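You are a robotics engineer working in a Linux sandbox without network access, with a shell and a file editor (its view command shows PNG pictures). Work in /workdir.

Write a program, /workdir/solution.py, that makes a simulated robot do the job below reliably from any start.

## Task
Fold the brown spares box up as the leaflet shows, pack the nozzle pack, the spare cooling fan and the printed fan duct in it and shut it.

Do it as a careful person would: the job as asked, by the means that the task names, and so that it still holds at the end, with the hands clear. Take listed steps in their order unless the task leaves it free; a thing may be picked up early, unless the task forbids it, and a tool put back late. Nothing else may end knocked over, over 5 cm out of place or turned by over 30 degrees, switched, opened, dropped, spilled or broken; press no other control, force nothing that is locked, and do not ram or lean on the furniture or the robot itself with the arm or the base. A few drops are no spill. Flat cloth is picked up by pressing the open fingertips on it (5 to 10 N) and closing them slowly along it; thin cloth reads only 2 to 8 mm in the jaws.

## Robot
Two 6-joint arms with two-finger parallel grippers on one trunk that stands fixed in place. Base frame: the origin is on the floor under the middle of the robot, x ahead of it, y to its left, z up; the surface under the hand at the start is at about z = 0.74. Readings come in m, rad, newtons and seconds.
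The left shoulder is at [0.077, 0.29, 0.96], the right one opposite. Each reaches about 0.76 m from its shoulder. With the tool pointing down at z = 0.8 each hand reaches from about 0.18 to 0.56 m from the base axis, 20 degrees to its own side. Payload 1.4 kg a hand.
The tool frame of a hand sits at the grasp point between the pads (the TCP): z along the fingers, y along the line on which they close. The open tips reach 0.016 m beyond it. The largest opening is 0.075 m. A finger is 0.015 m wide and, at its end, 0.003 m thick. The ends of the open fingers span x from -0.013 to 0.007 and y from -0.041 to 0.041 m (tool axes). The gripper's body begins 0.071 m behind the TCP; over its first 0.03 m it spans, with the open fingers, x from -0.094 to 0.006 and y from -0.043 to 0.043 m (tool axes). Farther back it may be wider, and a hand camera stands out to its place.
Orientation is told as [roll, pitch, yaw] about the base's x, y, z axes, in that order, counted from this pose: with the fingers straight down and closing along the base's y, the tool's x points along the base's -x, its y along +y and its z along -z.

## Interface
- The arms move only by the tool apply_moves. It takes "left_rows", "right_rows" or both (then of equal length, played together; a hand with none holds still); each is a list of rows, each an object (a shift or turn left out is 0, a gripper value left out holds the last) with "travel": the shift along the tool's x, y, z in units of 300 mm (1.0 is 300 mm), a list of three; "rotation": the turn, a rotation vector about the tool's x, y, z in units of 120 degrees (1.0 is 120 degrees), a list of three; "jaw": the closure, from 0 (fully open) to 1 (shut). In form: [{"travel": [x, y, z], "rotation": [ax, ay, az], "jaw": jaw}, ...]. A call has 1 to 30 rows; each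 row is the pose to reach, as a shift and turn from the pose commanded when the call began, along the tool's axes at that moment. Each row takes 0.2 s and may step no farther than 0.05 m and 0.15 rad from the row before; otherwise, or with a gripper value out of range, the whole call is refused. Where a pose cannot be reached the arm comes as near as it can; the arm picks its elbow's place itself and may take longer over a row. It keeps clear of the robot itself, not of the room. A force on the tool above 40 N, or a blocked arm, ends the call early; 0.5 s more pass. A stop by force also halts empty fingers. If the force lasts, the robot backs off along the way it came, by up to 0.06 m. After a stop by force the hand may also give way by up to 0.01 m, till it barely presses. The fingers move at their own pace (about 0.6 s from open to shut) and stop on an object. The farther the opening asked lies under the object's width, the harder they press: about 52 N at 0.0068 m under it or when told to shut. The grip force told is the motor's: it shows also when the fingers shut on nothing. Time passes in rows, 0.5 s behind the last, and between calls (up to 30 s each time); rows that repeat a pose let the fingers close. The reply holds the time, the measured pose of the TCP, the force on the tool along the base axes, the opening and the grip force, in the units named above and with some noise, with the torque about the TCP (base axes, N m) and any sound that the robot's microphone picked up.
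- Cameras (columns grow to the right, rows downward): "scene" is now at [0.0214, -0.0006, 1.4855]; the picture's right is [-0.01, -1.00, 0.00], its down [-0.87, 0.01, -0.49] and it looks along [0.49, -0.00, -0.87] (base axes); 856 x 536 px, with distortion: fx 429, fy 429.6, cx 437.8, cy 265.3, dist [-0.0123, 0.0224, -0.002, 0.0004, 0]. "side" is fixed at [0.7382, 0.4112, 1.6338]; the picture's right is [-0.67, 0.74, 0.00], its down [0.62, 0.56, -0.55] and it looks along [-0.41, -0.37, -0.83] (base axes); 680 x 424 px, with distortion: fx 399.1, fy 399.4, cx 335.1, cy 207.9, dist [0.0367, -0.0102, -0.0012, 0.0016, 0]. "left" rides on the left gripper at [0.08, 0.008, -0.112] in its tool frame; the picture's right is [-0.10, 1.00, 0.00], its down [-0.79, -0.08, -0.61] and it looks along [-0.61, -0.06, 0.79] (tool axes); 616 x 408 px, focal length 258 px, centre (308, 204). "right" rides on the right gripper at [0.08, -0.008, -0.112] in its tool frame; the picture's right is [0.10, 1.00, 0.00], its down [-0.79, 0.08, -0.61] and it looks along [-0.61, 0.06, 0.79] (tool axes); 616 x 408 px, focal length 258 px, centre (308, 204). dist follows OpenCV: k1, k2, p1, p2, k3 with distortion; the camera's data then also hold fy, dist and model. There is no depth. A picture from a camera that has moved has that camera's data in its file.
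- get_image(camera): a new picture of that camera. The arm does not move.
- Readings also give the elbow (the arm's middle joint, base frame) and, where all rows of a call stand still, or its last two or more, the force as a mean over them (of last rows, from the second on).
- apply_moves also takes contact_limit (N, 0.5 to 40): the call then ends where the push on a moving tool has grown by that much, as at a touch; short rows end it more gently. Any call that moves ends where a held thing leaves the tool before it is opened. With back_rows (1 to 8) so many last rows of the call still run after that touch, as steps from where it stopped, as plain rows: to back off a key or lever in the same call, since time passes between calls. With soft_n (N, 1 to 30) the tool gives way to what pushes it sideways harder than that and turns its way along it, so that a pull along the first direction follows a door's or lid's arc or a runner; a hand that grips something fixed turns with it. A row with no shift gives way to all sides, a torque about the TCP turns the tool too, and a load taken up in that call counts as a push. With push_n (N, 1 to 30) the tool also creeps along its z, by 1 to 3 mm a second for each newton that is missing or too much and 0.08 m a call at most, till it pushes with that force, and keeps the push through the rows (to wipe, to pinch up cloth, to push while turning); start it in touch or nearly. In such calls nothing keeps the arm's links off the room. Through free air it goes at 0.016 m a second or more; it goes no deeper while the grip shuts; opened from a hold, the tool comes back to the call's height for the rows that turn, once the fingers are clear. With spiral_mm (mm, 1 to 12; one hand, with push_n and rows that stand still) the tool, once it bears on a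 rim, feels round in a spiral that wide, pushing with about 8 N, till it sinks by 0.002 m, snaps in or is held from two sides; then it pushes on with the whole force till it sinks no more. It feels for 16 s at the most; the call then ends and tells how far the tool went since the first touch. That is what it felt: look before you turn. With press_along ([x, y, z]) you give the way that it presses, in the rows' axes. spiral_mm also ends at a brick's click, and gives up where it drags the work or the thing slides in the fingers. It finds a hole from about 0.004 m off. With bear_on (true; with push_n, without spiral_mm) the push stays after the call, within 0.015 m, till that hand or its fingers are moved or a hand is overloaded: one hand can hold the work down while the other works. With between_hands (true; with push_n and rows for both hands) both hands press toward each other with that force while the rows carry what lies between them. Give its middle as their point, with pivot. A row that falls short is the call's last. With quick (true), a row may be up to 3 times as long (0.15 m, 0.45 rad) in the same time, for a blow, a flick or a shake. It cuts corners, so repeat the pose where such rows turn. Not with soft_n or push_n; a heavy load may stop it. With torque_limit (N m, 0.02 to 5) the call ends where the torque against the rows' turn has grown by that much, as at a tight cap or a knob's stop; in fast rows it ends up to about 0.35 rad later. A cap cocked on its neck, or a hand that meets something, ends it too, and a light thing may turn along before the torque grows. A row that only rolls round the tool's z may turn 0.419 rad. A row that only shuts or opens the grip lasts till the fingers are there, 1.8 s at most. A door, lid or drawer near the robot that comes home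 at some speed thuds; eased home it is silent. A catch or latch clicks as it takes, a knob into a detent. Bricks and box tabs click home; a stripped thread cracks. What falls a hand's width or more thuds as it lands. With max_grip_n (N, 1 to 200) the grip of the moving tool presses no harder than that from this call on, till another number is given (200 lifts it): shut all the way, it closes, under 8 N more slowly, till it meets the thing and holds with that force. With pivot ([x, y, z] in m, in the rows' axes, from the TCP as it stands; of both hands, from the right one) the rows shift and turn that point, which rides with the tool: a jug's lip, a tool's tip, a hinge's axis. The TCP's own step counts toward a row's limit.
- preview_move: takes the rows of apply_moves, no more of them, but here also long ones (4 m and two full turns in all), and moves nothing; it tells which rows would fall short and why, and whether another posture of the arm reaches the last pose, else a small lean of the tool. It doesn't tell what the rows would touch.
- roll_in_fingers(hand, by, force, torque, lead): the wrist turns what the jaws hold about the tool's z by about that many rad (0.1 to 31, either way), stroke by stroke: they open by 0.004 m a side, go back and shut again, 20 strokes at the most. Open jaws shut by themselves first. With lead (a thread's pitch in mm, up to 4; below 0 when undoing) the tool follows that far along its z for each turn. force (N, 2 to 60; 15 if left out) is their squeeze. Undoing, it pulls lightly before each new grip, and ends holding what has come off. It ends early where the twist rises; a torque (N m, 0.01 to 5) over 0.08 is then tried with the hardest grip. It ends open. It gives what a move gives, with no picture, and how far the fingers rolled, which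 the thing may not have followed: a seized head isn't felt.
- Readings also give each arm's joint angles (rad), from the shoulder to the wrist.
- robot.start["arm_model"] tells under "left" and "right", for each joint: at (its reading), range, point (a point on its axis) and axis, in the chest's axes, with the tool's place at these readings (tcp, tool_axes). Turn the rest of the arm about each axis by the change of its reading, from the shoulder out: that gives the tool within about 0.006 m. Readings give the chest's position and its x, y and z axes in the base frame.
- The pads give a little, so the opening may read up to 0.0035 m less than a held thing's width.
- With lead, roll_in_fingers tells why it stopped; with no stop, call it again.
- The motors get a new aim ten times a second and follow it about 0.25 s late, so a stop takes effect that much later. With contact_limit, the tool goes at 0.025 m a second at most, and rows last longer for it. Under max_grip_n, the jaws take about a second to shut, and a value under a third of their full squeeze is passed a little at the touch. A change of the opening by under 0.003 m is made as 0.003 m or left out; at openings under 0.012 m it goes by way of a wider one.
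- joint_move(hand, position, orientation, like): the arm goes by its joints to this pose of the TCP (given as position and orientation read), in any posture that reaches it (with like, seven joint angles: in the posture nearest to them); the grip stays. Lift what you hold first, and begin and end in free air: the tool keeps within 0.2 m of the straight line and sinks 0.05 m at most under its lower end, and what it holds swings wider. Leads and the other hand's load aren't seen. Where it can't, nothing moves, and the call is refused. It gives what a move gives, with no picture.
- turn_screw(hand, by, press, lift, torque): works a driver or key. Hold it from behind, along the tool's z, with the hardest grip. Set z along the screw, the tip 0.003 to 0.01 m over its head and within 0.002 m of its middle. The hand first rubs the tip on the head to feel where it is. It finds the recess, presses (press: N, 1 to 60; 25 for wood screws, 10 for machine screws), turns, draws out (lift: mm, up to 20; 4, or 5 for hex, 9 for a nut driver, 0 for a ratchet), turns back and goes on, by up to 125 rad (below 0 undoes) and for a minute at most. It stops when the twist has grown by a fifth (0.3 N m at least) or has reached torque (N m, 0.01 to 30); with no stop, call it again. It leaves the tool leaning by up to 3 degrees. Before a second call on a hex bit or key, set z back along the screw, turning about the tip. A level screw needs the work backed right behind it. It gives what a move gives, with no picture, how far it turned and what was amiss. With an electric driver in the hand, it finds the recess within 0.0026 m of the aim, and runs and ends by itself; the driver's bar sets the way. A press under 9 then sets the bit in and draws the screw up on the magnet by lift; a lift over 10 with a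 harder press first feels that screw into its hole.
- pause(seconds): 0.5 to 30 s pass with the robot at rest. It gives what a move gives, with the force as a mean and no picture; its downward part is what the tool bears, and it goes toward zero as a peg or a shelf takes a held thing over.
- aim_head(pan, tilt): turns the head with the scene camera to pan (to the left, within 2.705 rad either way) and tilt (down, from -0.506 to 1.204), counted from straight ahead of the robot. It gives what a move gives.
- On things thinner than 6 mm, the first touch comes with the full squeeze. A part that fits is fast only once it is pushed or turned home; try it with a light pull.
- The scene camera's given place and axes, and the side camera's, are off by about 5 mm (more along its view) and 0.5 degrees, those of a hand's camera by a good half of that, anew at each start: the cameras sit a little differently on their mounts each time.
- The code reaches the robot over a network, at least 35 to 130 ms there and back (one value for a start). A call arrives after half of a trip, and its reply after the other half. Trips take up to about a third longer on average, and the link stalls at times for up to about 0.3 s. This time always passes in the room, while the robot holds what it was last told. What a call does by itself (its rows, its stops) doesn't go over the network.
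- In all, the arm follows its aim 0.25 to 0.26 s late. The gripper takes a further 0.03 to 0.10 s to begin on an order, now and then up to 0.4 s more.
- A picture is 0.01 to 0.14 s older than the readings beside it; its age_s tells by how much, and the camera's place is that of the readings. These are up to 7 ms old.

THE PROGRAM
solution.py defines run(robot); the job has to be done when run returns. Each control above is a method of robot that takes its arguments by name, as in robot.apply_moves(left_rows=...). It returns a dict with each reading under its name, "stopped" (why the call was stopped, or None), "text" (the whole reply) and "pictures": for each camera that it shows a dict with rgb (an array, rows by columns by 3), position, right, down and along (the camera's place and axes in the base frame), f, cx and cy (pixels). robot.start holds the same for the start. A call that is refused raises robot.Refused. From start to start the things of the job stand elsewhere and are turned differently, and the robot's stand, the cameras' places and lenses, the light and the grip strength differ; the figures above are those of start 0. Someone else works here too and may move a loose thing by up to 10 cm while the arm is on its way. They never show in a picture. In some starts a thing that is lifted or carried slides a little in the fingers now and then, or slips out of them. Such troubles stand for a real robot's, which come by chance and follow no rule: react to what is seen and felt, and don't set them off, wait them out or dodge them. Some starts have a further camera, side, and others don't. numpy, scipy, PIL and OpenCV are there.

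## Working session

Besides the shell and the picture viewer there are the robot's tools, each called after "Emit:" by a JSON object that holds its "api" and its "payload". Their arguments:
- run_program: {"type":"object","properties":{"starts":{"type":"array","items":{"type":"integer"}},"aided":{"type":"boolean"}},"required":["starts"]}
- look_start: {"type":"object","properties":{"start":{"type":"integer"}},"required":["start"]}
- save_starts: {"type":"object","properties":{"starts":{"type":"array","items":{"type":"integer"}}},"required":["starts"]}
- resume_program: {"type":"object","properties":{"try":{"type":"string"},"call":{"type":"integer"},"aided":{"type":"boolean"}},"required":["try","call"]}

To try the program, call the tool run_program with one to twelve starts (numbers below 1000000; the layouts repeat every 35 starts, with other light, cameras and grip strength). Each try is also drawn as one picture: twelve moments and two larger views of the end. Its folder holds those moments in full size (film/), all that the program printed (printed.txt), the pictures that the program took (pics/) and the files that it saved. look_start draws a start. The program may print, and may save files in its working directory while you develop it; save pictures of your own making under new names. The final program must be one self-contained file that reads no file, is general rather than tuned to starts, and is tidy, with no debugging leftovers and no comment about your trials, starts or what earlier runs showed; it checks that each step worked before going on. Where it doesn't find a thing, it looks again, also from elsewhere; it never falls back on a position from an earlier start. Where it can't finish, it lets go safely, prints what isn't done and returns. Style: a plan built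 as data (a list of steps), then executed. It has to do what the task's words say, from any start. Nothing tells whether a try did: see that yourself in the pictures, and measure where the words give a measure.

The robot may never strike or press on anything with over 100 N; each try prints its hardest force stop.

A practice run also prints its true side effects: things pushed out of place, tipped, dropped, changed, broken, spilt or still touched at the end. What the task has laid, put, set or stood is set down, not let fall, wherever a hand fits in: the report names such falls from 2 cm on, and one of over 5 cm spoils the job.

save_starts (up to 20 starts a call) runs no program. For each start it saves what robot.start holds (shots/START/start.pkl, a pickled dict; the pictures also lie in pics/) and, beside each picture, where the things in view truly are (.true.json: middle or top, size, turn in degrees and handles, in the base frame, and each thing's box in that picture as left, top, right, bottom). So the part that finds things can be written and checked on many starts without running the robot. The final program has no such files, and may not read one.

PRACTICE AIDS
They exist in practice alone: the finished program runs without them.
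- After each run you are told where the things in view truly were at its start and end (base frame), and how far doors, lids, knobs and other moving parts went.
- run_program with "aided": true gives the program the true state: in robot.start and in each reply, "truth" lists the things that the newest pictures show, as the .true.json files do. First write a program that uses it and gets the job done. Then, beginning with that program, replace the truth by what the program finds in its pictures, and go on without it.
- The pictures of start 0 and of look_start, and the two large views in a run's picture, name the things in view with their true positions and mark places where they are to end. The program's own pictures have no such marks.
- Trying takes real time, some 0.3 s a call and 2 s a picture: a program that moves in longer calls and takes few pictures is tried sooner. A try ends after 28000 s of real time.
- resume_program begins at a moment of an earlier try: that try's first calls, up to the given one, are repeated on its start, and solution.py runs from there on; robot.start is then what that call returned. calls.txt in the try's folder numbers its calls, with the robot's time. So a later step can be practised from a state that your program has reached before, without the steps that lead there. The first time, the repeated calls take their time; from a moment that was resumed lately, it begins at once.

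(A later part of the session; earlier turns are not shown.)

View /workdir/tmp/a.png

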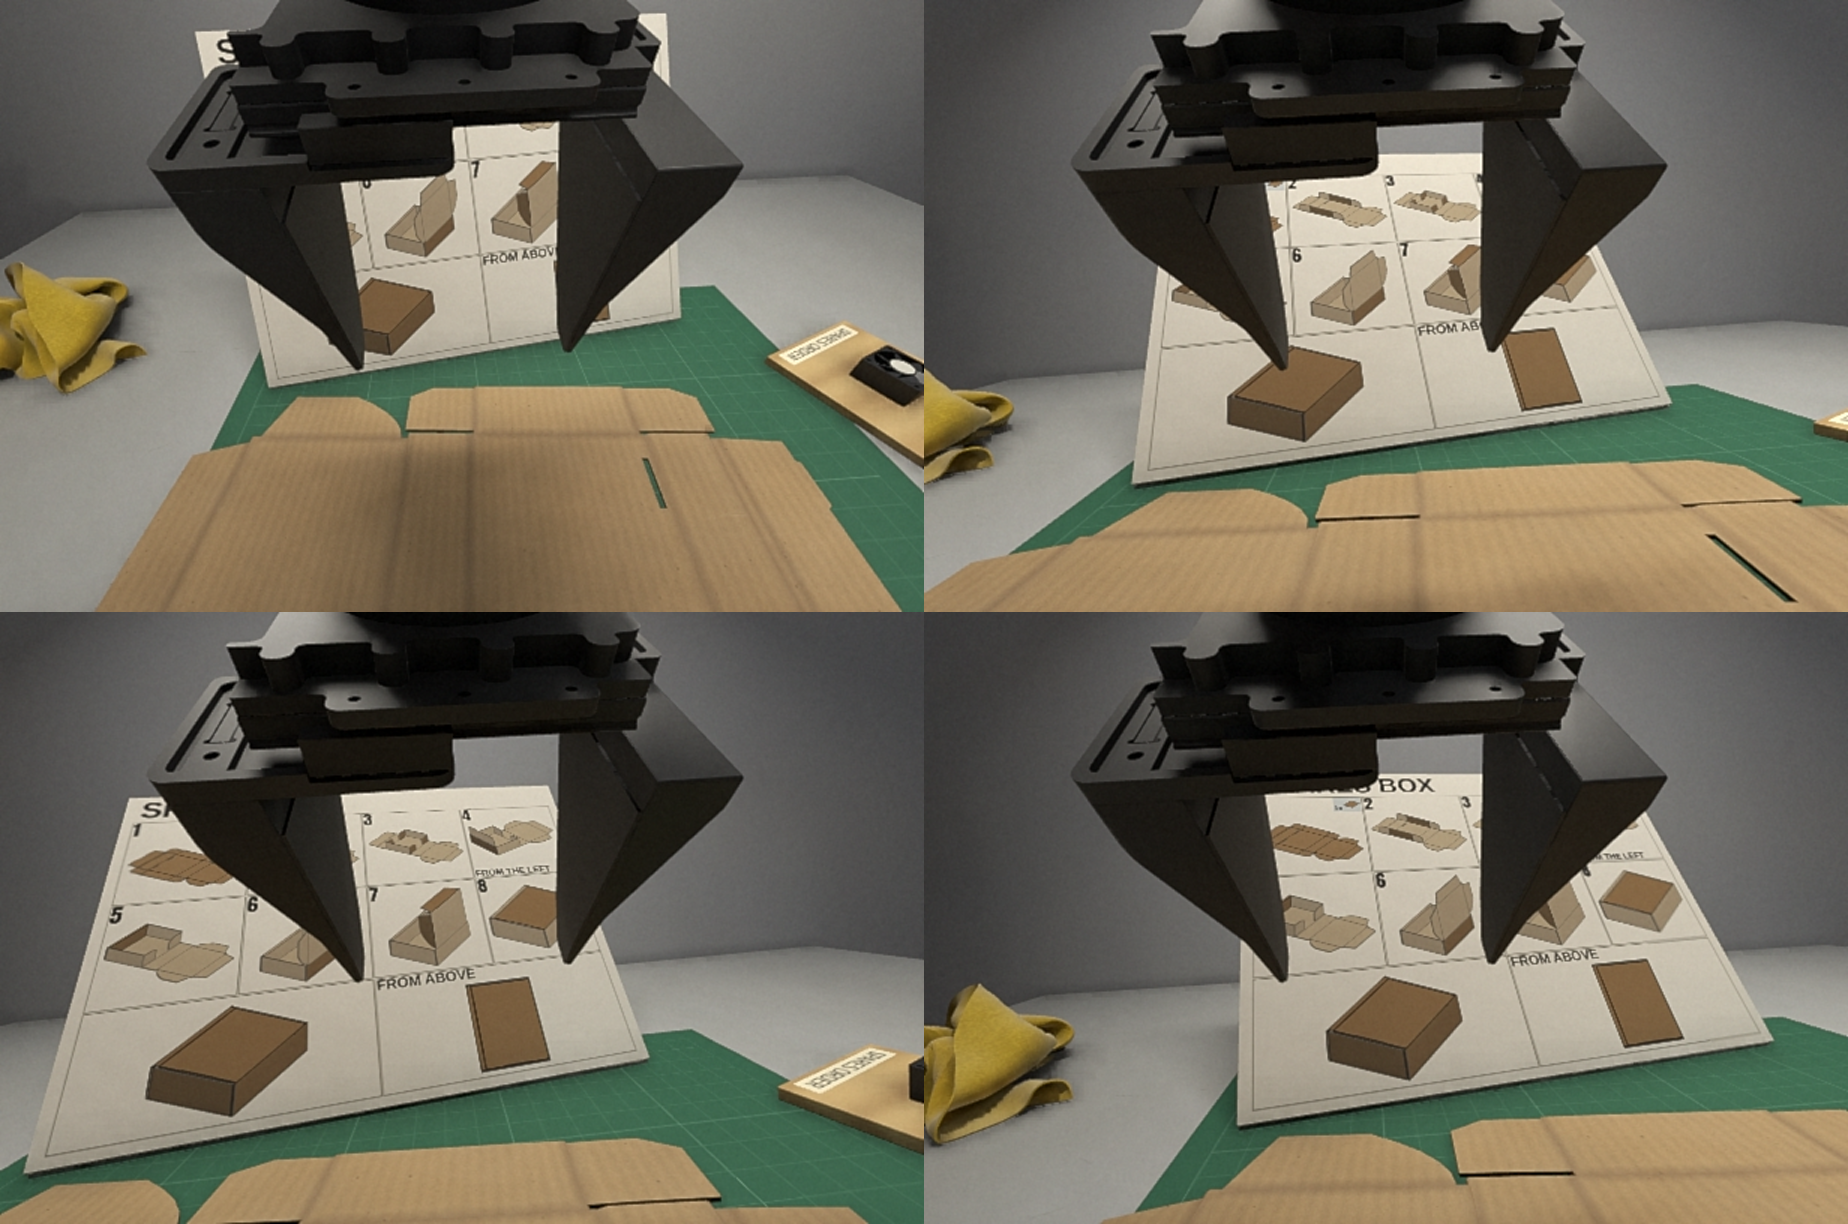

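View /workdir/tmp/b.png

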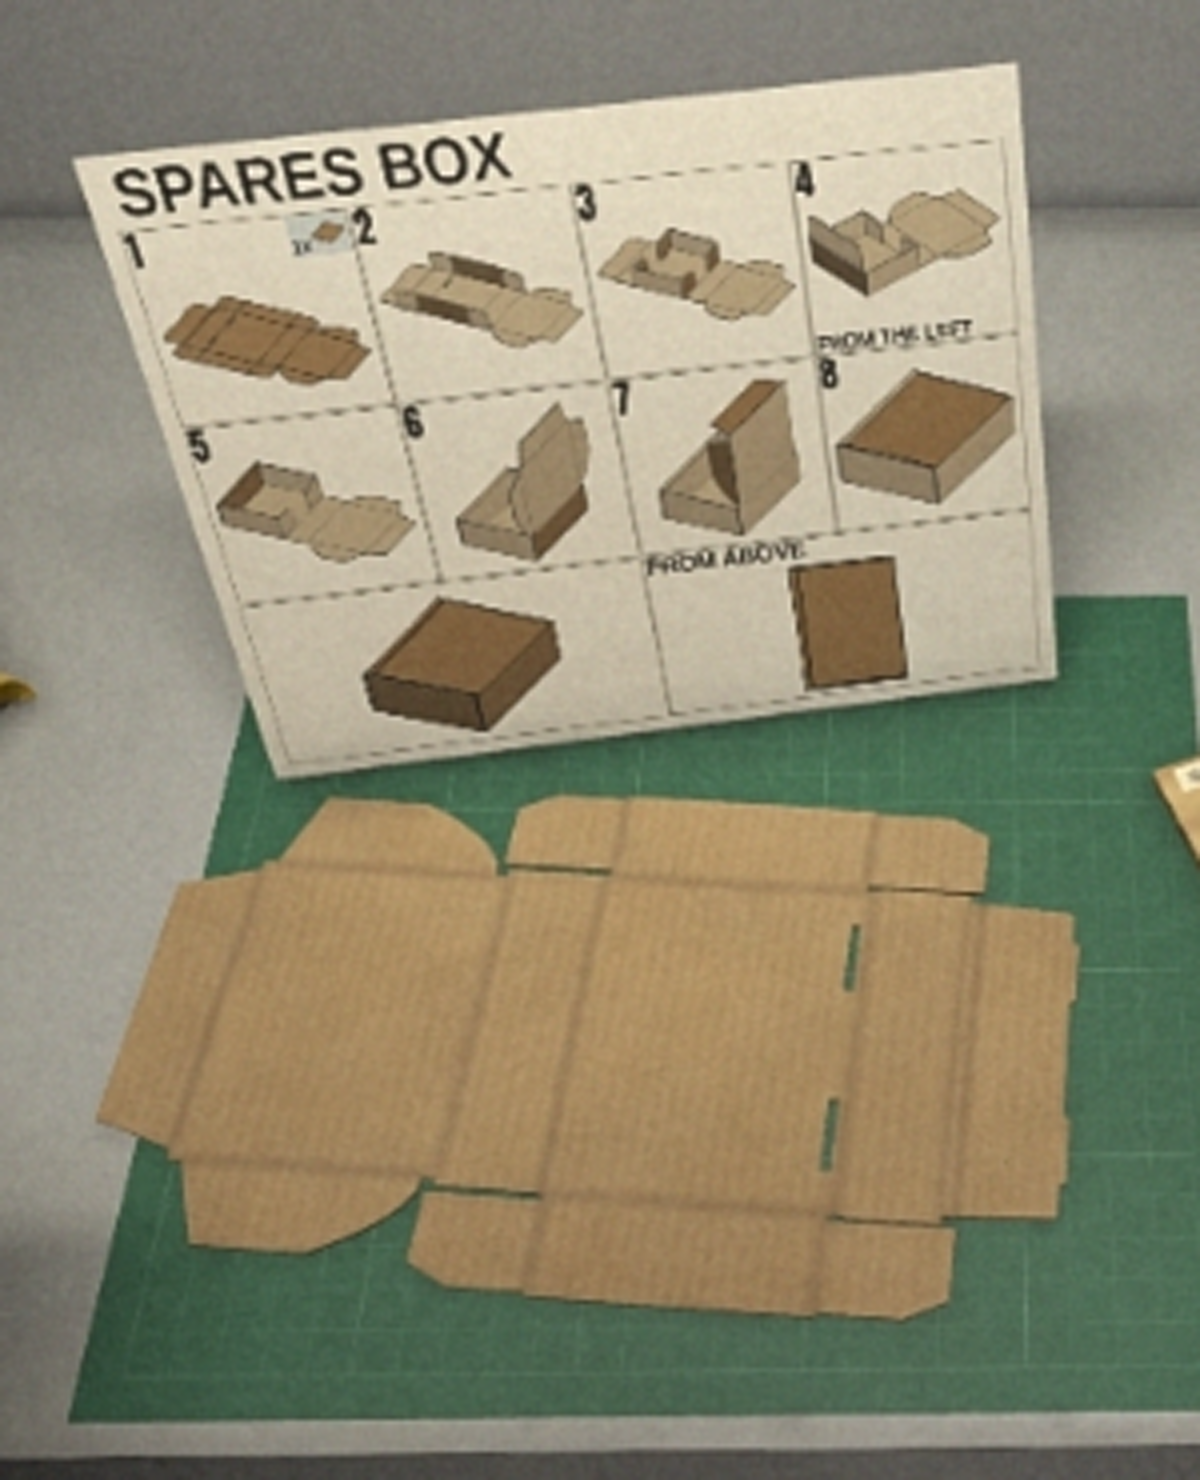

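```bash
cd /workdir; cat > tmp/geo.py <<'EOF'
import json,numpy as np,collections
acc=collections.defaultdict(list)
for s in range(35):
    th={}
    for c in ['scene','left','right','side']:
        for t in json.load(open(f'shots/{s}/pics/000_{c}.true.json'))['things']: th[t['name']]=t
    b=th['brown spares box']; c=np.array(b['centre'][:2])
    # yaw from far pivots
    a=np.radians(b['yaw']); 
    num=den=0
    R=np.array([[np.cos(a),np.sin(a)],[-np.sin(a),np.cos(a)]])
    for n,t in th.items():
        if n.split()[-1] in('wall','lid','top','flap') and 'pivot' in t:
            p=R@(np.array(t['centre'][:2])-c); num+=-p[0]*p[1]; den+=p[1]**2
    a+=num/den
    R=np.array([[np.cos(a),np.sin(a)],[-np.sin(a),np.cos(a)]])
    for n,t in th.items():
        if 'pivot' in t:
            acc[n].append(np.r_[R@(np.array(t['pivot'][:2])-c),R@(np.array(t['centre'][:2])-c), R@(np.array(t.get('handles',[t['centre']])[0][:2])-c)])
        if 'top' in t: acc[n].append(np.r_[R@(np.array(t['top'][:2])-c)])
for n,v in acc.items(): print(n[17:].ljust(18),len(v),np.round(np.mean(v,0)*1000,1),np.round(np.std(v,0)*1000,1))
EOF
python3 tmp/geo.py
```

```text
inside             35 [-0.1  1.7] [0.4 0.5]
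left side          35 [-8.650e+01  1.000e-01 -1.111e+02  0.000e+00 -1.111e+02  0.000e+00] [0.4 0.4 0.4 0.4 0.4 0.4]
left front ear     33 [-111.7  -65.7 -111.   -94.9 -101.1 -117.7] [0.4 0.4 0.3 0.4 0.4 0.5]
left back ear      35 [-111.9   65.7 -111.    93.3 -101.2  114.3] [0.4 0.4 0.4 0.4 0.5 0.4]
front wall         34 [  0.  -69.1  -0.  -93.7  -0.  -93.7] [0.4 0.3 0.3 0.4 0.3 0.4]
back wall          35 [-0.  69.2 -0.  93.9 -0.  93.9] [0.4 0.4 0.5 0.4 0.5 0.4]
inner wall         33 [   0.  -124.7   -0.  -149.     0.  -165.2] [0.4 0.4 0.4 0.4 0.4 0.4]
wall top           33 [-1.000e-01 -1.180e+02  0.000e+00 -1.216e+02  0.000e+00 -1.216e+02] [0.4 0.4 0.3 0.4 0.3 0.4]
left lid wing      32 [ -82.1  182.4 -100.4  185.2 -115.1  196.7] [0.6 0.4 0.6 0.5 0.6 0.4]
right side         33 [8.640e+01 1.000e-01 1.112e+02 0.000e+00 1.112e+02 0.000e+00] [0.4 0.4 0.3 0.5 0.3 0.5]
lid                28 [-1.000e-01  1.181e+02 -0.000e+00  1.825e+02 -0.000e+00  1.825e+02] [0.4 0.4 0.3 0.4 0.3 0.4]
lid flap           4 [-1.000e-01  2.462e+02  1.000e-01  2.662e+02 -0.000e+00  2.792e+02] [0.2 0.2 0.2 0.3 0.2 0.4]
right front ear    20 [ 111.7  -65.8  111.   -94.9  106.8 -117.6] [0.4 0.5 0.4 0.5 0.4 0.4]
right back ear     13 [111.8  65.8 111.2  93.3 106.8 114.4] [0.5 0.5 0.5 0.4 0.5 0.5]
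right lid wing     3 [ 81.7 182.6 100.1 185.5 114.6 196.9] [0.4 0.5 0.4 0.3 0.3 0.2]
```

```bash
cd /workdir; cat > tmp/rect.py <<'EOF'
import json,numpy as np,cv2
def load(p):
    c=json.load(open(p+'.json')); c['rgb']=cv2.imread(p+'.png'); return c
def proj(c,P):
    d=P-np.array(c['position']); x=d@np.array(c['right']); y=d@np.array(c['down']); z=d@np.array(c['along'])
    x=x/z;y=y/z
    if 'dist' in c:
        k1,k2,p1,p2,k3=c['dist']; r2=x*x+y*y; g=1+k1*r2+k2*r2**2+k3*r2**3
        x,y=x*g+2*p1*x*y+p2*(r2+2*x*x), y*g+p1*(r2+2*y*y)+2*p2*x*y
    return np.stack([c['f']*x+c['cx'],c.get('fy',c['f'])*y+c['cy']],-1)
c=load('runs/003_start0/pics/012_scene')
a=np.radians(-4.85); S=3.5
ys,xs=np.meshgrid(np.arange(-190,300,1/S),np.arange(-150,150,1/S))
P=np.stack([0.389+(np.cos(a)*xs-np.sin(a)*ys)/1e3,0.134+(np.sin(a)*xs+np.cos(a)*ys)/1e3,0*xs+0.7425],-1)
uv=proj(c,P).astype(np.float32)
im=cv2.remap(c['rgb'],uv[...,0],uv[...,1],cv2.INTER_CUBIC)
for y in range(-180,300,20): cv2.line(im,(int((y+190)*S),0),(int((y+190)*S),10),(0,255,255),1); cv2.putText(im,str(y),(int((y+190)*S)-15,25),0,.45,(0,255,255))
for x in range(-140,150,20): cv2.line(im,(0,int((x+150)*S)),(10,int((x+150)*S)),(0,255,255),1); cv2.putText(im,str(x),(12,int((x+150)*S)+4),0,.45,(0,255,255))
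for y in [-124.7,-118,-69.1,69.2,118.1,246.2]: cv2.line(im,(int((y+190)*S),int(100*S)),(int((y+190)*S),int(200*S)),(255,0,0),1)
for x in [-86.5,86.5]: cv2.line(im,(int(160*S),int((x+150)*S)),(int(220*S),int((x+150)*S)),(255,0,0),1)
cv2.imwrite('tmp/a.png',im)
EOF
python3 tmp/rect.py
```

```text
(no output)
```

View /workdir/tmp/a.png

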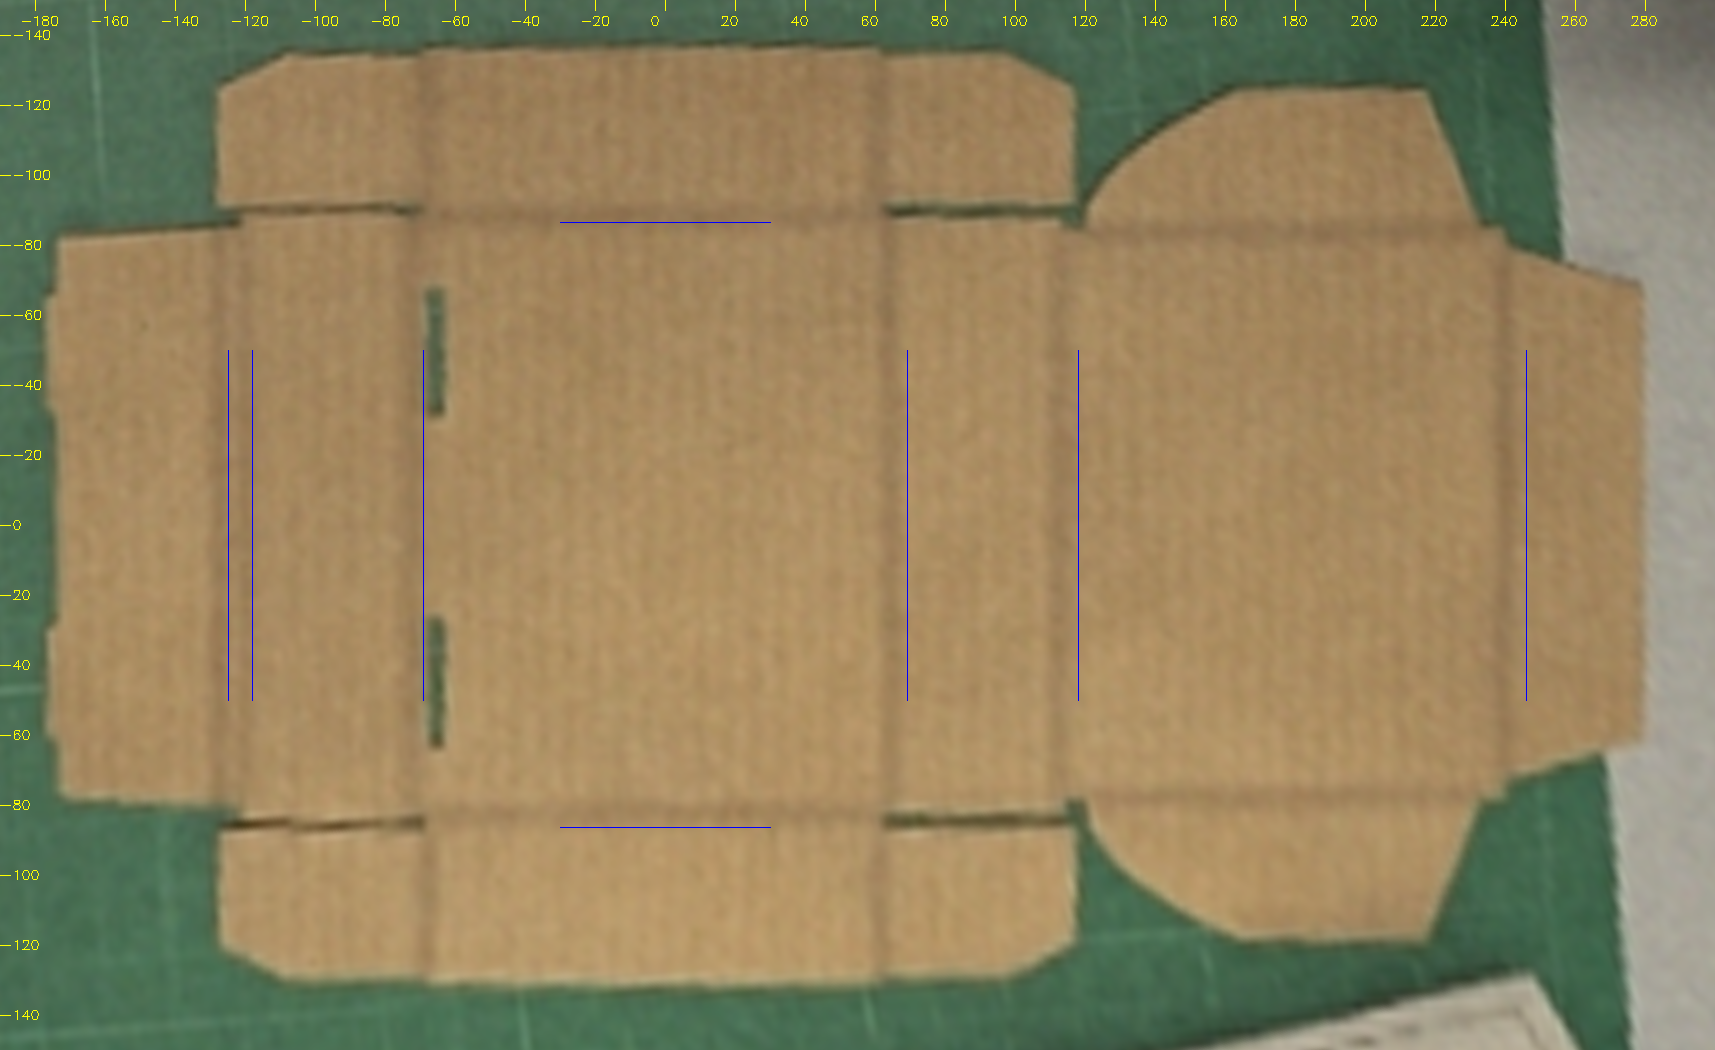

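```bash
mkdir -p /workdir/dev; cd /workdir
cat > dev/kin.py <<'EOF'
import numpy as np
from scipy.spatial.transform import Rotation as Rot
R0=np.diag([-1.,1.,-1.])
def rpy2R(o): return Rot.from_euler('xyz',o).as_matrix()@R0
def R2rpy(R): return Rot.from_matrix(R@R0.T).as_euler('xyz')
def skew(a): return np.array([[0,-a[2],a[1]],[a[2],0,-a[0]],[-a[1],a[0],0.]])
def expm(w):
    w=np.asarray(w,float); t=np.sqrt(w@w)
    if t<1e-9: return np.eye(3)+skew(w)
    K=skew(w/t); return np.eye(3)+np.sin(t)*K+(1-np.cos(t))*K@K
def logm(R): return Rot.from_matrix(R).as_rotvec()
def unit(v): v=np.asarray(v,float); return v/np.linalg.norm(v)
IDX=[0,1,3,4,5,6]
class Chain:
    def __init__(s,m,chest=(0,0,0.96)):
        s.at=np.array(m['at'])[IDX]; s.lim=np.array(m['range'])[IDX]
        s.pt=np.array(m['point'])[IDX]+chest; s.ax=np.array([unit(a) for a in np.array(m['axis'])[IDX]])
        s.p0=np.array(m['tcp'])+chest
        u,_,v=np.linalg.svd(np.array(m['tool_axes']).T); s.R0=u@v
    def fk(s,q,full=False):
        R=np.eye(3); t=np.zeros(3); P=[];A=[]
        for i in range(6):
            P.append(R@s.pt[i]+t); A.append(R@s.ax[i])
            Ri=expm(s.ax[i]*(q[i]-s.at[i])); t=R@(s.pt[i]-Ri@s.pt[i])+t; R=R@Ri
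        p=R@s.p0+t; Rt=R@s.R0
        if not full: return p,Rt
        P=np.array(P);A=np.array(A)
        return p,Rt,np.vstack([np.cross(A,p-P).T,A.T]),P
    def ik(s,p,R,q0=None,margin=0.0):
        q=np.array(s.at if q0 is None else q0,float)
        for it in range(60):
            pp,RR,J,_=s.fk(q,True); e=np.r_[p-pp,0.2*logm(R@RR.T)]
            if np.linalg.norm(e)<1e-5: break
            J=J.copy(); J[3:]*=0.2
            dq=np.linalg.solve(J.T@J+1e-4*np.eye(6),J.T@e); dq*=min(1,0.4/np.abs(dq).max())
            q=np.clip(q+dq,s.lim[:,0]+margin,s.lim[:,1]-margin)
        return q,np.linalg.norm(e)
EOF
cat > dev/mot.py <<'EOF'
import numpy as np,pickle
from kin import *
H=('left','right')
def pose(tip,z,x=None,y=None,d=0.016):
    """tool pose from finger-tip point, finger direction z and rough x (or y) axis"""
    z=unit(z)
    if x is not None: x=unit(np.array(x)-np.dot(x,z)*z); y=np.cross(z,x)
    else: y=unit(np.array(y)-np.dot(y,z)*z); x=np.cross(y,z)
    return np.array(tip)-d*z,np.column_stack([x,y,z])
class Bot:
    def __init__(s,robot):
        s.r=robot; s.last=robot.start; s.log=[]
        am=robot.start.get('arm_model') or pickle.load(open('/workdir/shots/0/start.pkl','rb'))['arm_model']
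        s.ch={h:Chain(am[h]) for h in H}
        s.cmd={h:s.meas(h) for h in H}; s.truth={}
        s.note(robot.start,'start')
    def note(s,r,kind):
        if 'left_position' in r: s.last=r
        s.truth={t['name'].replace('brown spares box','').strip() or 'box':t for t in r.get('truth') or []}
        s.log.append((kind,{k:v for k,v in r.items() if k!='pictures'},dict(s.cmd),{c:{k:v for k,v in p.items() if k!='rgb'} for c,p in r.get('pictures',{}).items()}))
        return r
    def save(s): pickle.dump(s.log,open('log.pkl','wb'))
    def meas(s,h): return np.array(s.last[h+'_position']),rpy2R(s.last[h+'_orientation'])
    def q(s,h): return np.array(s.last[h+'_joint angles'])[IDX]
    def tip(s,h): p,R=s.meas(h); return p+0.016*R[:,2]
    def jm(s,h,P):
        try: r=s.r.joint_move(hand=h,position=P[0].tolist(),orientation=R2rpy(P[1]).tolist())
        except s.r.Refused as e: print('refused',e); return None
        s.cmd[h]=P; return s.note(r,'jm')
    def pic(s,c): return s.note(s.r.get_image(camera=c),'pic')['pictures'][c]
    def go(s,left=None,right=None,jaw={},v=0.03,w=0.12,**kw):
        paths={h:([P] if isinstance(P,tuple) else P) for h,P in (('left',left),('right',right)) if P is not None}
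        for h in jaw:
            if h not in paths: paths[h]=[s.cmd[h]]
        n=max(len(p) for p in paths.values())
        seq={h:[] for h in paths}; cur=dict(s.cmd)
        for i in range(n):
            nx={h:p[min(i,len(p)-1)] for h,p in paths.items()}
            k=max(1,int(np.ceil(max(max(np.linalg.norm(nx[h][0]-cur[h][0])/v,np.linalg.norm(logm(cur[h][1].T@nx[h][1]))/w) for h in paths)-1e-6)))
            for h in paths:
                rv=logm(cur[h][1].T@nx[h][1])
                seq[h]+=[(cur[h][0]+(nx[h][0]-cur[h][0])*j/k,cur[h][1]@expm(rv*j/k)) for j in range(1,k+1)]
                cur[h]=nx[h]
        N=len(next(iter(seq.values())))
        for a in range(0,N,30):
            args={}
            for h in seq:
                p0,Rc=s.cmd[h]
                args[h+'_rows']=[dict(travel=(Rc.T@(p-p0)/0.3).tolist(),rotation=(logm(Rc.T@R)/np.radians(120)).tolist(),**({'jaw':jaw[h]} if h in jaw else {})) for p,R in seq[h][a:a+30]]
            r=s.r.apply_moves(**args,**kw)
            for h in seq: s.cmd[h]=seq[h][a:a+30][-1]
            s.note(r,'go')
            if r['stopped']:
                print('STOPPED',r['stopped'])
                for h in seq: s.cmd[h]=s.meas(h)
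                break
            extra=[l for l in r['text'].split('\n') if not l.startswith(('left_','right_','t:','chest','head','left joints','right joints'))]
            if extra: print('   >>',extra)
        return r
    def show(s,h,tag=''):
        p,R=s.meas(h); pc,Rc=s.cmd[h]
        print(f"{len(s.log)-1:3d} {tag} {h[0]} tip",np.round(s.tip(h)*1e3,1),'err',np.round((p-pc)*1e3,1),np.round(np.degrees(logm(R@Rc.T)),1),'F',s.last[h+'_contact_force'],'gap',s.last[h+'_finger_gap'])
    def angles(s,*names):
        b=s.truth.get('box',{})
        print('      box',b.get('centre'),b.get('yaw'),b.get('tilt'),{n:t['now'] for n,t in s.truth.items() if 'now' in t and (abs(t['now'])>0.5 or n in names)})
EOF
cat > solution.py <<'EOF'
import sys; sys.path.insert(0,'/workdir/dev')
from mot import *
def run(robot):
    b=Bot(robot)
    def P(p,o): return (np.array(p,float),rpy2R(o))
    b.jm('right',P([0.3,-0.35,1.0],[0,0,0]))
    for p,o in [([0.36,0.16,0.92],[0,0,0]),([0.42,0.16,0.86],[0,0,0]),([0.42,0.16,0.80],[0,0,0]),([0.42,0.10,0.85],[0,0,-0.8]),([0.42,0.16,0.85],[0,0,-1.5]),([0.40,0.05,0.85],[-0.5,0,-1.5]),([0.40,0.05,0.85],[0,-0.5,-1.5]),
                ([0.42,0.16,0.85],[0,-0.4,0]),([0.42,0.16,0.85],[0.4,0,0]),([0.42,0.16,0.85],[-0.4,0,0]),([0.3,0.2,0.85],[0,0,0]),([0.3,0.2,0.85],[0,0,0.6]),([0.36,0.16,0.92],[0,0,0])]:
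        b.go(left=P(p,o),v=0.045,w=0.14); b.show('left'); b.pic('left')
    b.go(left=P([0.25,0.45,1.0],[0,0,0]),v=0.045,w=0.14)
    for p,o in [([0.36,0.0,0.92],[0,0,1.0]),([0.38,0.05,0.86],[0,0,1.0]),([0.38,0.05,0.80],[0,0,1.0]),([0.38,0.05,0.85],[0,0,1.57]),([0.38,0.05,0.85],[0,0,0.3]),([0.40,0.15,0.85],[0,-0.5,1.0]),([0.44,0.2,0.85],[0,-0.7,1.0]),([0.38,0.1,0.85],[0.5,0,0]),([0.36,0.0,0.92],[0,0,1.0])]:
        b.go(right=P(p,o),v=0.045,w=0.14); b.show('right'); b.pic('right')
    # look at right gripper from left camera
    b.go(left=P([0.32,0.10,0.95],[0,-0.7,-1.57]),right=P([0.33,-0.08,0.88],[0,0,0]),v=0.045,w=0.14); b.show('left');b.show('right'); b.pic('left')
    b.go(right=P([0.33,-0.08,0.88],[0,0,1.57]),v=0.045,w=0.14); b.pic('left')
    b.go(jaw={'right':1}); b.pic('left')
    b.go(right=P([0.33,-0.08,0.88],[0,0,0]),v=0.045,w=0.14); b.pic('left'); b.pic('scene')
    b.save()
EOF
```

```text
(no output)
```

Emit:
{"api": "run_program", "payload": {"starts": [0,3], "aided": true}}

```text
start 0: the program ran to its end; ended at 53 s after 55 calls; force stops 0; side effects: none; picture: runs/004_start0/film.png
truly, at the start (base frame, m): brown spares box middle [0.389, 0.134, 0.741], turned -5.0 degrees; nozzle pack middle [0.34, -0.228, 0.758], turned 111.0 degrees; brown spares box inside top [0.389, 0.136, 0.743], turned -5.0 degrees; spare cooling fan middle [0.499, -0.167, 0.759], turned 111.0 degrees; printed fan duct middle [0.42, -0.198, 0.759], turned 111.0 degrees; spares order board middle [0.424, -0.196, 0.744], turned 111.0 degrees; brown spares box left side middle [0.278, 0.144, 0.741], turned to -0.0 degrees (shut 90.0, open 0.0); brown spares box left front ear middle [0.27, 0.049, 0.741], turned to -0.0 degrees (shut 90.0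, open 0.0); brown spares box left back ear middle [0.286, 0.237, 0.741], turned to 0.0 degrees (shut 90.0, open 0.0); brown spares box front wall middle [0.381, 0.041, 0.741], turned to -0.0 degrees (shut 90.0, open 0.0); brown spares box back wall middle [0.397, 0.228, 0.741], turned to -0.0 degrees (shut 90.0, open 0.0); brown spares box inner wall middle [0.376, -0.014, 0.741], turned to 0.0 degrees (shut 90.0, open 0.0); brown spares box wall top middle [0.379, 0.013, 0.741], turned to -0.0 degrees (shut 90.0, open 0.0); brown spares box left lid wing middle [0.305, 0.327, 0.741], turned to 0.0 degrees (shut 90.0, open 0.0); brown spares box right side middle [0.5, 0.125, 0.741], turned to -0.0 degrees (shut 90.0, open 0.0); brown spares box lid middle [0.404, 0.316, 0.741], turned to -0.0 degrees (shut 90.0, open 0.0)
truly, at the end (base frame, m): brown spares box middle [0.389, 0.134, 0.741], turned -5.0 degrees; nozzle pack middle [0.34, -0.228, 0.758], turned 111.0 degrees; brown spares box inside top [0.389, 0.136, 0.743], turned -5.0 degrees; spare cooling fan middle [0.499, -0.167, 0.759], turned 111.0 degrees; printed fan duct middle [0.42, -0.198, 0.759], turned 111.0 degrees; brown spares box inner wall middle [0.376, -0.014, 0.741], turned to 0.0 degrees (shut 90.0, open 0.0); brown spares box wall top middle [0.379, 0.013, 0.741], turned to -0.0 degrees (shut 90.0, open 0.0); brown spares box front wall middle [0.381, 0.041, 0.741], turned to -0.0 degrees (shut 90.0, open 0.0); brown spares box left side middle [0.278, 0.144, 0.741], turned to -0.0 degrees (shut 90.0, open 0.0); brown spares box left front ear middle [0.27, 0.049, 0.741], turned to -0.0 degrees (shut 90.0, open 0.0); spares order board middle [0.424, -0.196, 0.744], turned 111.0 degrees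; brown spares box left back ear middle [0.286, 0.237, 0.741], turned to 0.0 degrees (shut 90.0, open 0.0); brown spares box back wall middle [0.397, 0.228, 0.741], turned to -0.0 degrees (shut 90.0, open 0.0); brown spares box right front ear middle [0.491, 0.03, 0.741], turned to -0.0 degrees (shut 90.0, open 0.0); brown spares box left lid wing middle [0.305, 0.327, 0.741], turned to 0.0 degrees (shut 90.0, open 0.0); brown spares box right side middle [0.5, 0.125, 0.741], turned to -0.0 degrees (shut 90.0, open 0.0)
truly, parts that move: brown spares box left side turns from 90 (shut) to 0 (open) degrees: -0 at the start, -0 to -0 on the way, -0 at the end; brown spares box left front ear turns from 90 (shut) to 0 (open) degrees: -0 at the start, -0 to -0 on the way, -0 at the end; brown spares box left back ear turns from 90 (shut) to 0 (open) degrees: 0 at the start, 0 to 0 on the way, 0 at the end; brown spares box front wall turns from 90 (shut) to 0 (open) degrees: -0 at the start, -0 to -0 on the way, -0 at the end; brown spares box back wall turns from 90 (shut) to 0 (open) degrees: -0 at the start, -0 to -0 on the way, -0 at the end; brown spares box inner wall turns from 90 (shut) to 0 (open) degrees: 0 at the start, 0 to 0 on the way, 0 at the end; brown spares box wall top turns from 90 (shut) to 0 (open) degrees: -0 at the start, -0 to -0 on the way, -0 at the end; brown spares box left lid wing turns from 90 (shut) to 0 (open) degrees: 0 at the start, 0 to 0 on the way, 0 at the end
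7  1.8] [-0.2 -0.4 -0.1] F [-2.2, -0.5, 0.1] gap 0.075
  4  l tip [418.  159.9 844.3] err [-2.  -0.1  0.3] [-0.1 -0.2 -0. ] F [-6.0, 1.5, -0.6] gap 0.075
  6  l tip [420.8 159.2 787.1] err [ 0.7 -0.8  3.1] [-0.2 -0.5 -0. ] F [-3.8, 1.9, 0.4] gap 0.075
  8  l tip [419.8 100.7 834.4] err [-0.2  0.7  0.4] [-0.   0.   0.2] F [-6.0, 3.7, 0.1] gap 0.075
 10  l tip [419.4 159.9 831.7] err [-0.5 -0.1 -2.3] [0.1 0.2 0.1] F [5.4, -2.1, -0.3] gap 0.075
   >> ['left hand out of reach, approached as far as the arm can: row 3 (row 3: joint 4 at its end (1 is at the shoulder); short by 0.007 m and 0.035 rad)']
 12  l tip [410.2  79.9 830.4] err [14.9 30.6 -4.3] [ -0.7 -11.4   0.1] F [-10.9, 6.2, -0.9] gap 0.075
 14  l tip [408.2  77.9 834.1] err [ 5.5 35.2 -1.9] [ 1.4 -9.  -0.1] F [4.4, -2.0, -0.4] gap 0.075
 16  l tip [432.6 194.5 839.8] err [ 4.2 34.4  3.4] [ 0.6 -8.9 -0.6] F [-2.2, 1.0, -0.2] gap 0.075
 18  l tip [426.3 202.1 840.1] err [ 3.9 35.8  4.6] [ 0.3 -9.1 -0.2] F [-4.4, 3.2, -0.5] gap 0.075
 20  l tip [427.4 189.5 840.7] err [ 5.  35.5  5.4] [ 1.  -9.1  0.1] F [5.0, -0.6, -0.4] gap 0.075
 22  l tip [307.9 236.5 819.6] err [  5.4  36.4 -14.6] [ 0.4 -8.8  0. ] F [5.1, -0.1, 0.2] gap 0.075
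 24  l tip [309.2 235.9 818.5] err [  6.7  35.7 -15.7] [ 0.8 -8.9 -0.2] F [-1.6, -0.5, 0.3] gap 0.075
 26  l tip [356.6 195.2 897.8] err [-5.9 35.  -6.4] [ 0.7 -8.9  0.4] F [-4.6, 2.3, -2.1] gap 0.075
 29  r tip [360.6   1.7 903.6] err [ 0.6  1.6 -0.4] [ 0.2 -0.2 -0.2] F [8.4, 7.7, 2.7] gap 0.075
 31  r tip [382.8  51.9 840. ] err [ 2.6  1.7 -4. ] [ 0.7 -0.6 -0. ] F [-3.9, -5.2, 0.0] gap 0.075
 33  r tip [380.   51.  777.7] err [ 0.1  1.1 -6.3] [-0.2  0.3 -0. ] F [6.2, 6.7, -0.4] gap 0.075
 35  r tip [381.2  48.5 830.4] err [ 1.2 -1.5 -3.6] [-0.1  0.1 -0.5] F [6.4, 8.3, 0.3] gap 0.075
 37  r tip [378.4  48.8 830.2] err [-1.5 -1.  -3.8] [-0.6  0.4  0.2] F [8.0, 8.3, 0.3] gap 0.075
 39  r tip [405.9 154.1 831.4] err [ 1.7 -2.2 -4.5] [-0.5  0.1 -0.7] F [7.2, 11.0, 0.1] gap 0.075
 41  r tip [444.4 208.  840.3] err [-1.2 -0.6  2.6] [-0.   0.1 -0.2] F [-6.6, -8.2, -1.0] gap 0.075
 43  r tip [379.3 107.9 832.3] err [-0.7  0.3 -3.6] [-0.5 -0.   0.1] F [5.6, 5.9, -0.6] gap 0.075
 45  r tip [ 3.608e+02 -1.000e-01  9.015e+02] err [ 0.8 -0.  -2.5] [-0.2  0.2 -0.3] F [1.2, 0.3, -0.6] gap 0.075
 47  l tip [311.2 124.9 922.4] err [-10.8  35.  -15.4] [ 1.  -9.   0.6] F [-1.6, 1.8, -2.8] gap 0.075
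 47  r tip [329.8 -80.1 862.7] err [-0.2  0.  -1.3] [-0.2  0.1  0.3] F [3.8, 2.5, 0.1] gap 0.075

start 3: the program ran to its end; ended at 52 s after 55 calls; force stops 0; side effects: none; picture: runs/004_start3/film.png
truly, at the start (base frame, m): brown spares box middle [0.449, 0.172, 0.741], turned 13.0 degrees; nozzle pack middle [0.397, -0.201, 0.758], turned 97.0 degrees; brown spares box inside top [0.448, 0.173, 0.743], turned 13.0 degrees; spare cooling fan middle [0.566, -0.18, 0.759], turned 97.0 degrees; printed fan duct middle [0.482, -0.191, 0.759], turned 97.0 degrees; brown spares box left front ear middle [0.361, 0.055, 0.741], turned to -0.0 degrees (shut 90.0, open 0.0); brown spares box left side middle [0.34, 0.147, 0.741], turned to -0.0 degrees (shut 90.0, open 0.0); brown spares box front wall middle [0.469, 0.08, 0.741], turned to -0.0 degrees (shut 90.0, open 0.0); brown spares box left back ear middle [0.32, 0.238, 0.741], turned to 0.0 degrees (shut 90.0, open 0.0); brown spares box wall top middle [0.475, 0.053, 0.741], turned to -0.0 degrees (shut 90.0, open 0.0); spares order board middle [0.487, -0.19, 0.744], turned 97.0 degrees; brown spares box inner wall middle [0.481, 0.026, 0.741], turned to -0.0 degrees (shut 90.0, open 0.0); brown spares box back wall middle [0.428, 0.263, 0.741], turned to -0.0 degrees (shut 90.0, open 0.0); brown spares box left lid wing middle [0.31, 0.33, 0.741], turned to 0.0 degrees (shut 90.0, open 0.0); brown spares box right front ear middle [0.578, 0.103, 0.741], turned to -0.0 degrees (shut 90.0, open 0.0); brown spares box right side middle [0.557, 0.196, 0.741], turned to -0.0 degrees (shut 90.0, open 0.0)
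truly, at the end (base frame, m): brown spares box middle [0.449, 0.172, 0.741], turned 13.0 degrees; nozzle pack middle [0.397, -0.201, 0.758], turned 97.0 degrees; brown spares box inside top [0.448, 0.173, 0.743], turned 13.0 degrees; spare cooling fan middle [0.566, -0.18, 0.759], turned 97.0 degrees; printed fan duct middle [0.482, -0.191, 0.759], turned 97.0 degrees; brown spares box left side middle [0.34, 0.147, 0.741], turned to -0.0 degrees (shut 90.0, open 0.0); brown spares box left front ear middle [0.361, 0.055, 0.741], turned to -0.0 degrees (shut 90.0, open 0.0); brown spares box left back ear middle [0.32, 0.238, 0.741], turned to 0.0 degrees (shut 90.0, open 0.0); brown spares box inner wall middle [0.481, 0.026, 0.741], turned to -0.0 degrees (shut 90.0, open 0.0); spares order board middle [0.487, -0.19, 0.744], turned 97.0 degrees; brown spares box wall top middle [0.475, 0.053, 0.741], turned to -0.0 degrees (shut 90.0, open 0.0); brown spares box front wall middle [0.469, 0.08, 0.741], turned to -0.0 degrees (shut 90.0, open 0.0); brown spares box back wall middle [0.428, 0.263, 0.741], turned to -0.0 degrees (shut 90.0, open 0.0); brown spares box left lid wing middle [0.31, 0.33, 0.741], turned to 0.0 degrees (shut 90.0, open 0.0); brown spares box lid middle [0.409, 0.349, 0.741], turned to 0.0 degrees (shut 90.0, open 0.0); brown spares box right side middle [0.557, 0.196, 0.741], turned to -0.0 degrees (shut 90.0, open 0.0)
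truly, parts that move: brown spares box left front ear turns from 90 (shut) to 0 (open) degrees: -0 at the start, -0 to -0 on the way, -0 at the end; brown spares box left side turns from 90 (shut) to 0 (open) degrees: -0 at the start, -0 to -0 on the way, -0 at the end; brown spares box front wall turns from 90 (shut) to 0 (open) degrees: -0 at the start, -0 to -0 on the way, -0 at the end; brown spares box left back ear turns from 90 (shut) to 0 (open) degrees: 0 at the start, 0 to 0 on the way, 0 at the end; brown spares box wall top turns from 90 (shut) to 0 (open) degrees: -0 at the start, -0 to -0 on the way, -0 at the end; brown spares box inner wall turns from 90 (shut) to 0 (open) degrees: -0 at the start, -0 to -0 on the way, -0 at the end; brown spares box back wall turns from 90 (shut) to 0 (open) degrees: -0 at the start, -0 to -0 on the way, -0 at the end; brown spares box left lid wing turns from 90 (shut) to 0 (open) degrees: 0 at the start, 0 to 0 on the way, 0 at the end
 err [2.1 0.4 1.8] [ 0.1 -0.6  0.1] F [0.4, -0.4, 0.6] gap 0.075
  4  l tip [416.2 159.4 844.4] err [-3.8 -0.6  0.4] [ 0.1 -0.1  0.1] F [-5.8, 1.1, 0.0] gap 0.075
  6  l tip [420.  158.6 786.7] err [-0.1 -1.4  2.7] [ 0.1 -0.3  0.1] F [0.5, 0.1, 1.1] gap 0.075
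  8  l tip [422.  100.6 835. ] err [1.9 0.7 1. ] [-0.4 -0.3  0.3] F [-2.6, 0.8, 0.1] gap 0.075
 10  l tip [419.5 158.4 831.5] err [-0.3 -1.7 -2.5] [0.2 0.6 0.2] F [2.5, -1.9, 0.3] gap 0.075
   >> ['left hand out of reach, approached as far as the arm can: row 3 (row 3: joint 4 at its end (1 is at the shoulder); short by 0.008 m and 0.035 rad)']
 12  l tip [401.   84.5 835.4] err [ 6.2 34.9  0.5] [ 0.6 -9.6 -0. ] F [-7.9, 6.0, -0.8] gap 0.075
 14  l tip [407.5  77.2 834.7] err [ 4.7 34.6 -1.4] [ 0.8 -9.1  0.1] F [3.9, -1.8, -0.4] gap 0.075
 16  l tip [432.4 194.  837.7] err [ 3.9 34.   1.3] [ 0.4 -9.  -0.4] F [3.0, 0.3, 1.8] gap 0.075
 18  l tip [426.6 202.1 839.5] err [ 4.2 35.9  4. ] [ 0.  -9.3 -0.2] F [-0.9, 0.0, 0.7] gap 0.075
 20  l tip [427.2 189.4 838.2] err [ 4.9 35.4  2.8] [ 0.8 -8.9  0.3] F [5.6, -1.1, -0.3] gap 0.075
 22  l tip [306.2 233.9 819.9] err [  3.8  33.8 -14.3] [ 0.3 -8.5  0. ] F [-2.7, 2.2, 0.2] gap 0.075
 24  l tip [307.9 235.1 818.6] err [  5.4  34.9 -15.6] [ 0.7 -8.9 -0.4] F [-1.0, -0.7, -2.3] gap 0.075
 26  l tip [356.3 193.4 897.9] err [-6.2 33.4 -6.3] [ 0.1 -9.1  0.3] F [-3.9, 1.4, -1.0] gap 0.075
 29  r tip [359.5   2.  904.8] err [-0.6  1.8  0.8] [ 0.7 -0.4 -0.2] F [-7.0, -6.2, -3.1] gap 0.075
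 31  r tip [388.4  59.4 838.1] err [ 7.8  8.8 -5.9] [ 2.2 -2.   0.1] F [2.1, 3.6, -2.0] gap 0.075
 33  r tip [376.4  48.3 778.6] err [-3.4 -1.5 -5.4] [-0.7  0.8 -0. ] F [5.9, 6.5, -1.5] gap 0.075
 35  r tip [380.7  50.4 831.6] err [ 0.7  0.4 -2.4] [-0.2  0.2 -0.3] F [3.9, 4.3, -0.3] gap 0.075
 37  r tip [376.5  49.6 829.9] err [-3.3 -0.3 -4.1] [-0.5  0.6  0.5] F [-0.6, -1.1, -0.8] gap 0.075
 39  r tip [403.9 154.2 832.1] err [-0.2 -2.1 -3.8] [-0.5  0.3 -0.2] F [7.2, 8.0, -0.2] gap 0.075
 41  r tip [443.5 209.3 840.7] err [-2.1  0.6  2.9] [-0.  -0.2  0. ] F [-7.4, -10.4, 0.4] gap 0.075
 43  r tip [378.5 107.6 831.8] err [-1.4  0.  -4.1] [-0.3  0.1  0.2] F [0.3, 0.5, 0.5] gap 0.075
 45  r tip [3.607e+02 8.000e-01 9.024e+02] err [ 0.7  0.7 -1.6] [ 0.3  0.1 -0.2] F [4.7, 5.1, 1.9] gap 0.075
 47  l tip [310.  126.6 922.7] err [-11.9  36.7 -15.1] [ 0.9 -8.7  0.3] F [-2.2, 1.2, -1.4] gap 0.075
 47  r tip [328.4 -80.1 863.4] err [-1.5  0.  -0.6] [-0.4  0.3  0.5] F [2.1, 1.2, -0.5] gap 0.075
```

```bash
cd /workdir; ls runs; cat runs/*_start0/printed.txt | tail -28 | cut -c1-200
```

```text
003_start0
004_start0
004_start3
chest axes: [[1.0, 0.0, 0.0], [0.0, 1.0, 0.0], [0.0, 0.0, 1.0]]
head pan, tilt: [0.349, 0.901] ['stopped', 'text', 't', 'left_position', 'left_orientation', 'left_contact_force', 'left_mean force', 'left_ft_torque', 'left_finger_gap', 'left_grip_force', 'left_join
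left hand would fall short: row 1 (row 1: joint 4 at its end (1 is at the shoulder); short by 0.461 m and 0.0 rad; no clear posture reaches the last pose from here) ['stopped', 'text', 'left hand woul
  2  l tip [359.8 159.2 905.8] err [-0.3 -0.7  1.8] [-0.2 -0.4 -0.1] F [-2.2, -0.5, 0.1] gap 0.075
  4  l tip [418.  159.9 844.3] err [-2.  -0.1  0.3] [-0.1 -0.2 -0. ] F [-6.0, 1.5, -0.6] gap 0.075
  6  l tip [420.8 159.2 787.1] err [ 0.7 -0.8  3.1] [-0.2 -0.5 -0. ] F [-3.8, 1.9, 0.4] gap 0.075
  8  l tip [419.8 100.7 834.4] err [-0.2  0.7  0.4] [-0.   0.   0.2] F [-6.0, 3.7, 0.1] gap 0.075
 10  l tip [419.4 159.9 831.7] err [-0.5 -0.1 -2.3] [0.1 0.2 0.1] F [5.4, -2.1, -0.3] gap 0.075
   >> ['left hand out of reach, approached as far as the arm can: row 3 (row 3: joint 4 at its end (1 is at the shoulder); short by 0.007 m and 0.035 rad)']
 12  l tip [410.2  79.9 830.4] err [14.9 30.6 -4.3] [ -0.7 -11.4   0.1] F [-10.9, 6.2, -0.9] gap 0.075
 14  l tip [408.2  77.9 834.1] err [ 5.5 35.2 -1.9] [ 1.4 -9.  -0.1] F [4.4, -2.0, -0.4] gap 0.075
 16  l tip [432.6 194.5 839.8] err [ 4.2 34.4  3.4] [ 0.6 -8.9 -0.6] F [-2.2, 1.0, -0.2] gap 0.075
 18  l tip [426.3 202.1 840.1] err [ 3.9 35.8  4.6] [ 0.3 -9.1 -0.2] F [-4.4, 3.2, -0.5] gap 0.075
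 20  l tip [427.4 189.5 840.7] err [ 5.  35.5  5.4] [ 1.  -9.1  0.1] F [5.0, -0.6, -0.4] gap 0.075
 22  l tip [307.9 236.5 819.6] err [  5.4  36.4 -14.6] [ 0.4 -8.8  0. ] F [5.1, -0.1, 0.2] gap 0.075
 24  l tip [309.2 235.9 818.5] err [  6.7  35.7 -15.7] [ 0.8 -8.9 -0.2] F [-1.6, -0.5, 0.3] gap 0.075
 26  l tip [356.6 195.2 897.8] err [-5.9 35.  -6.4] [ 0.7 -8.9  0.4] F [-4.6, 2.3, -2.1] gap 0.075
 29  r tip [360.6   1.7 903.6] err [ 0.6  1.6 -0.4] [ 0.2 -0.2 -0.2] F [8.4, 7.7, 2.7] gap 0.075
 31  r tip [382.8  51.9 840. ] err [ 2.6  1.7 -4. ] [ 0.7 -0.6 -0. ] F [-3.9, -5.2, 0.0] gap 0.075
 33  r tip [380.   51.  777.7] err [ 0.1  1.1 -6.3] [-0.2  0.3 -0. ] F [6.2, 6.7, -0.4] gap 0.075
 35  r tip [381.2  48.5 830.4] err [ 1.2 -1.5 -3.6] [-0.1  0.1 -0.5] F [6.4, 8.3, 0.3] gap 0.075
 37  r tip [378.4  48.8 830.2] err [-1.5 -1.  -3.8] [-0.6  0.4  0.2] F [8.0, 8.3, 0.3] gap 0.075
 39  r tip [405.9 154.1 831.4] err [ 1.7 -2.2 -4.5] [-0.5  0.1 -0.7] F [7.2, 11.0, 0.1] gap 0.075
 41  r tip [444.4 208.  840.3] err [-1.2 -0.6  2.6] [-0.   0.1 -0.2] F [-6.6, -8.2, -1.0] gap 0.075
 43  r tip [379.3 107.9 832.3] err [-0.7  0.3 -3.6] [-0.5 -0.   0.1] F [5.6, 5.9, -0.6] gap 0.075
 45  r tip [ 3.608e+02 -1.000e-01  9.015e+02] err [ 0.8 -0.  -2.5] [-0.2  0.2 -0.3] F [1.2, 0.3, -0.6] gap 0.075
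 47  l tip [311.2 124.9 922.4] err [-10.8  35.  -15.4] [ 1.  -9.   0.6] F [-1.6, 1.8, -2.8] gap 0.075
 47  r tip [329.8 -80.1 862.7] err [-0.2  0.  -1.3] [-0.2  0.1  0.3] F [3.8, 2.5, 0.1] gap 0.075
```

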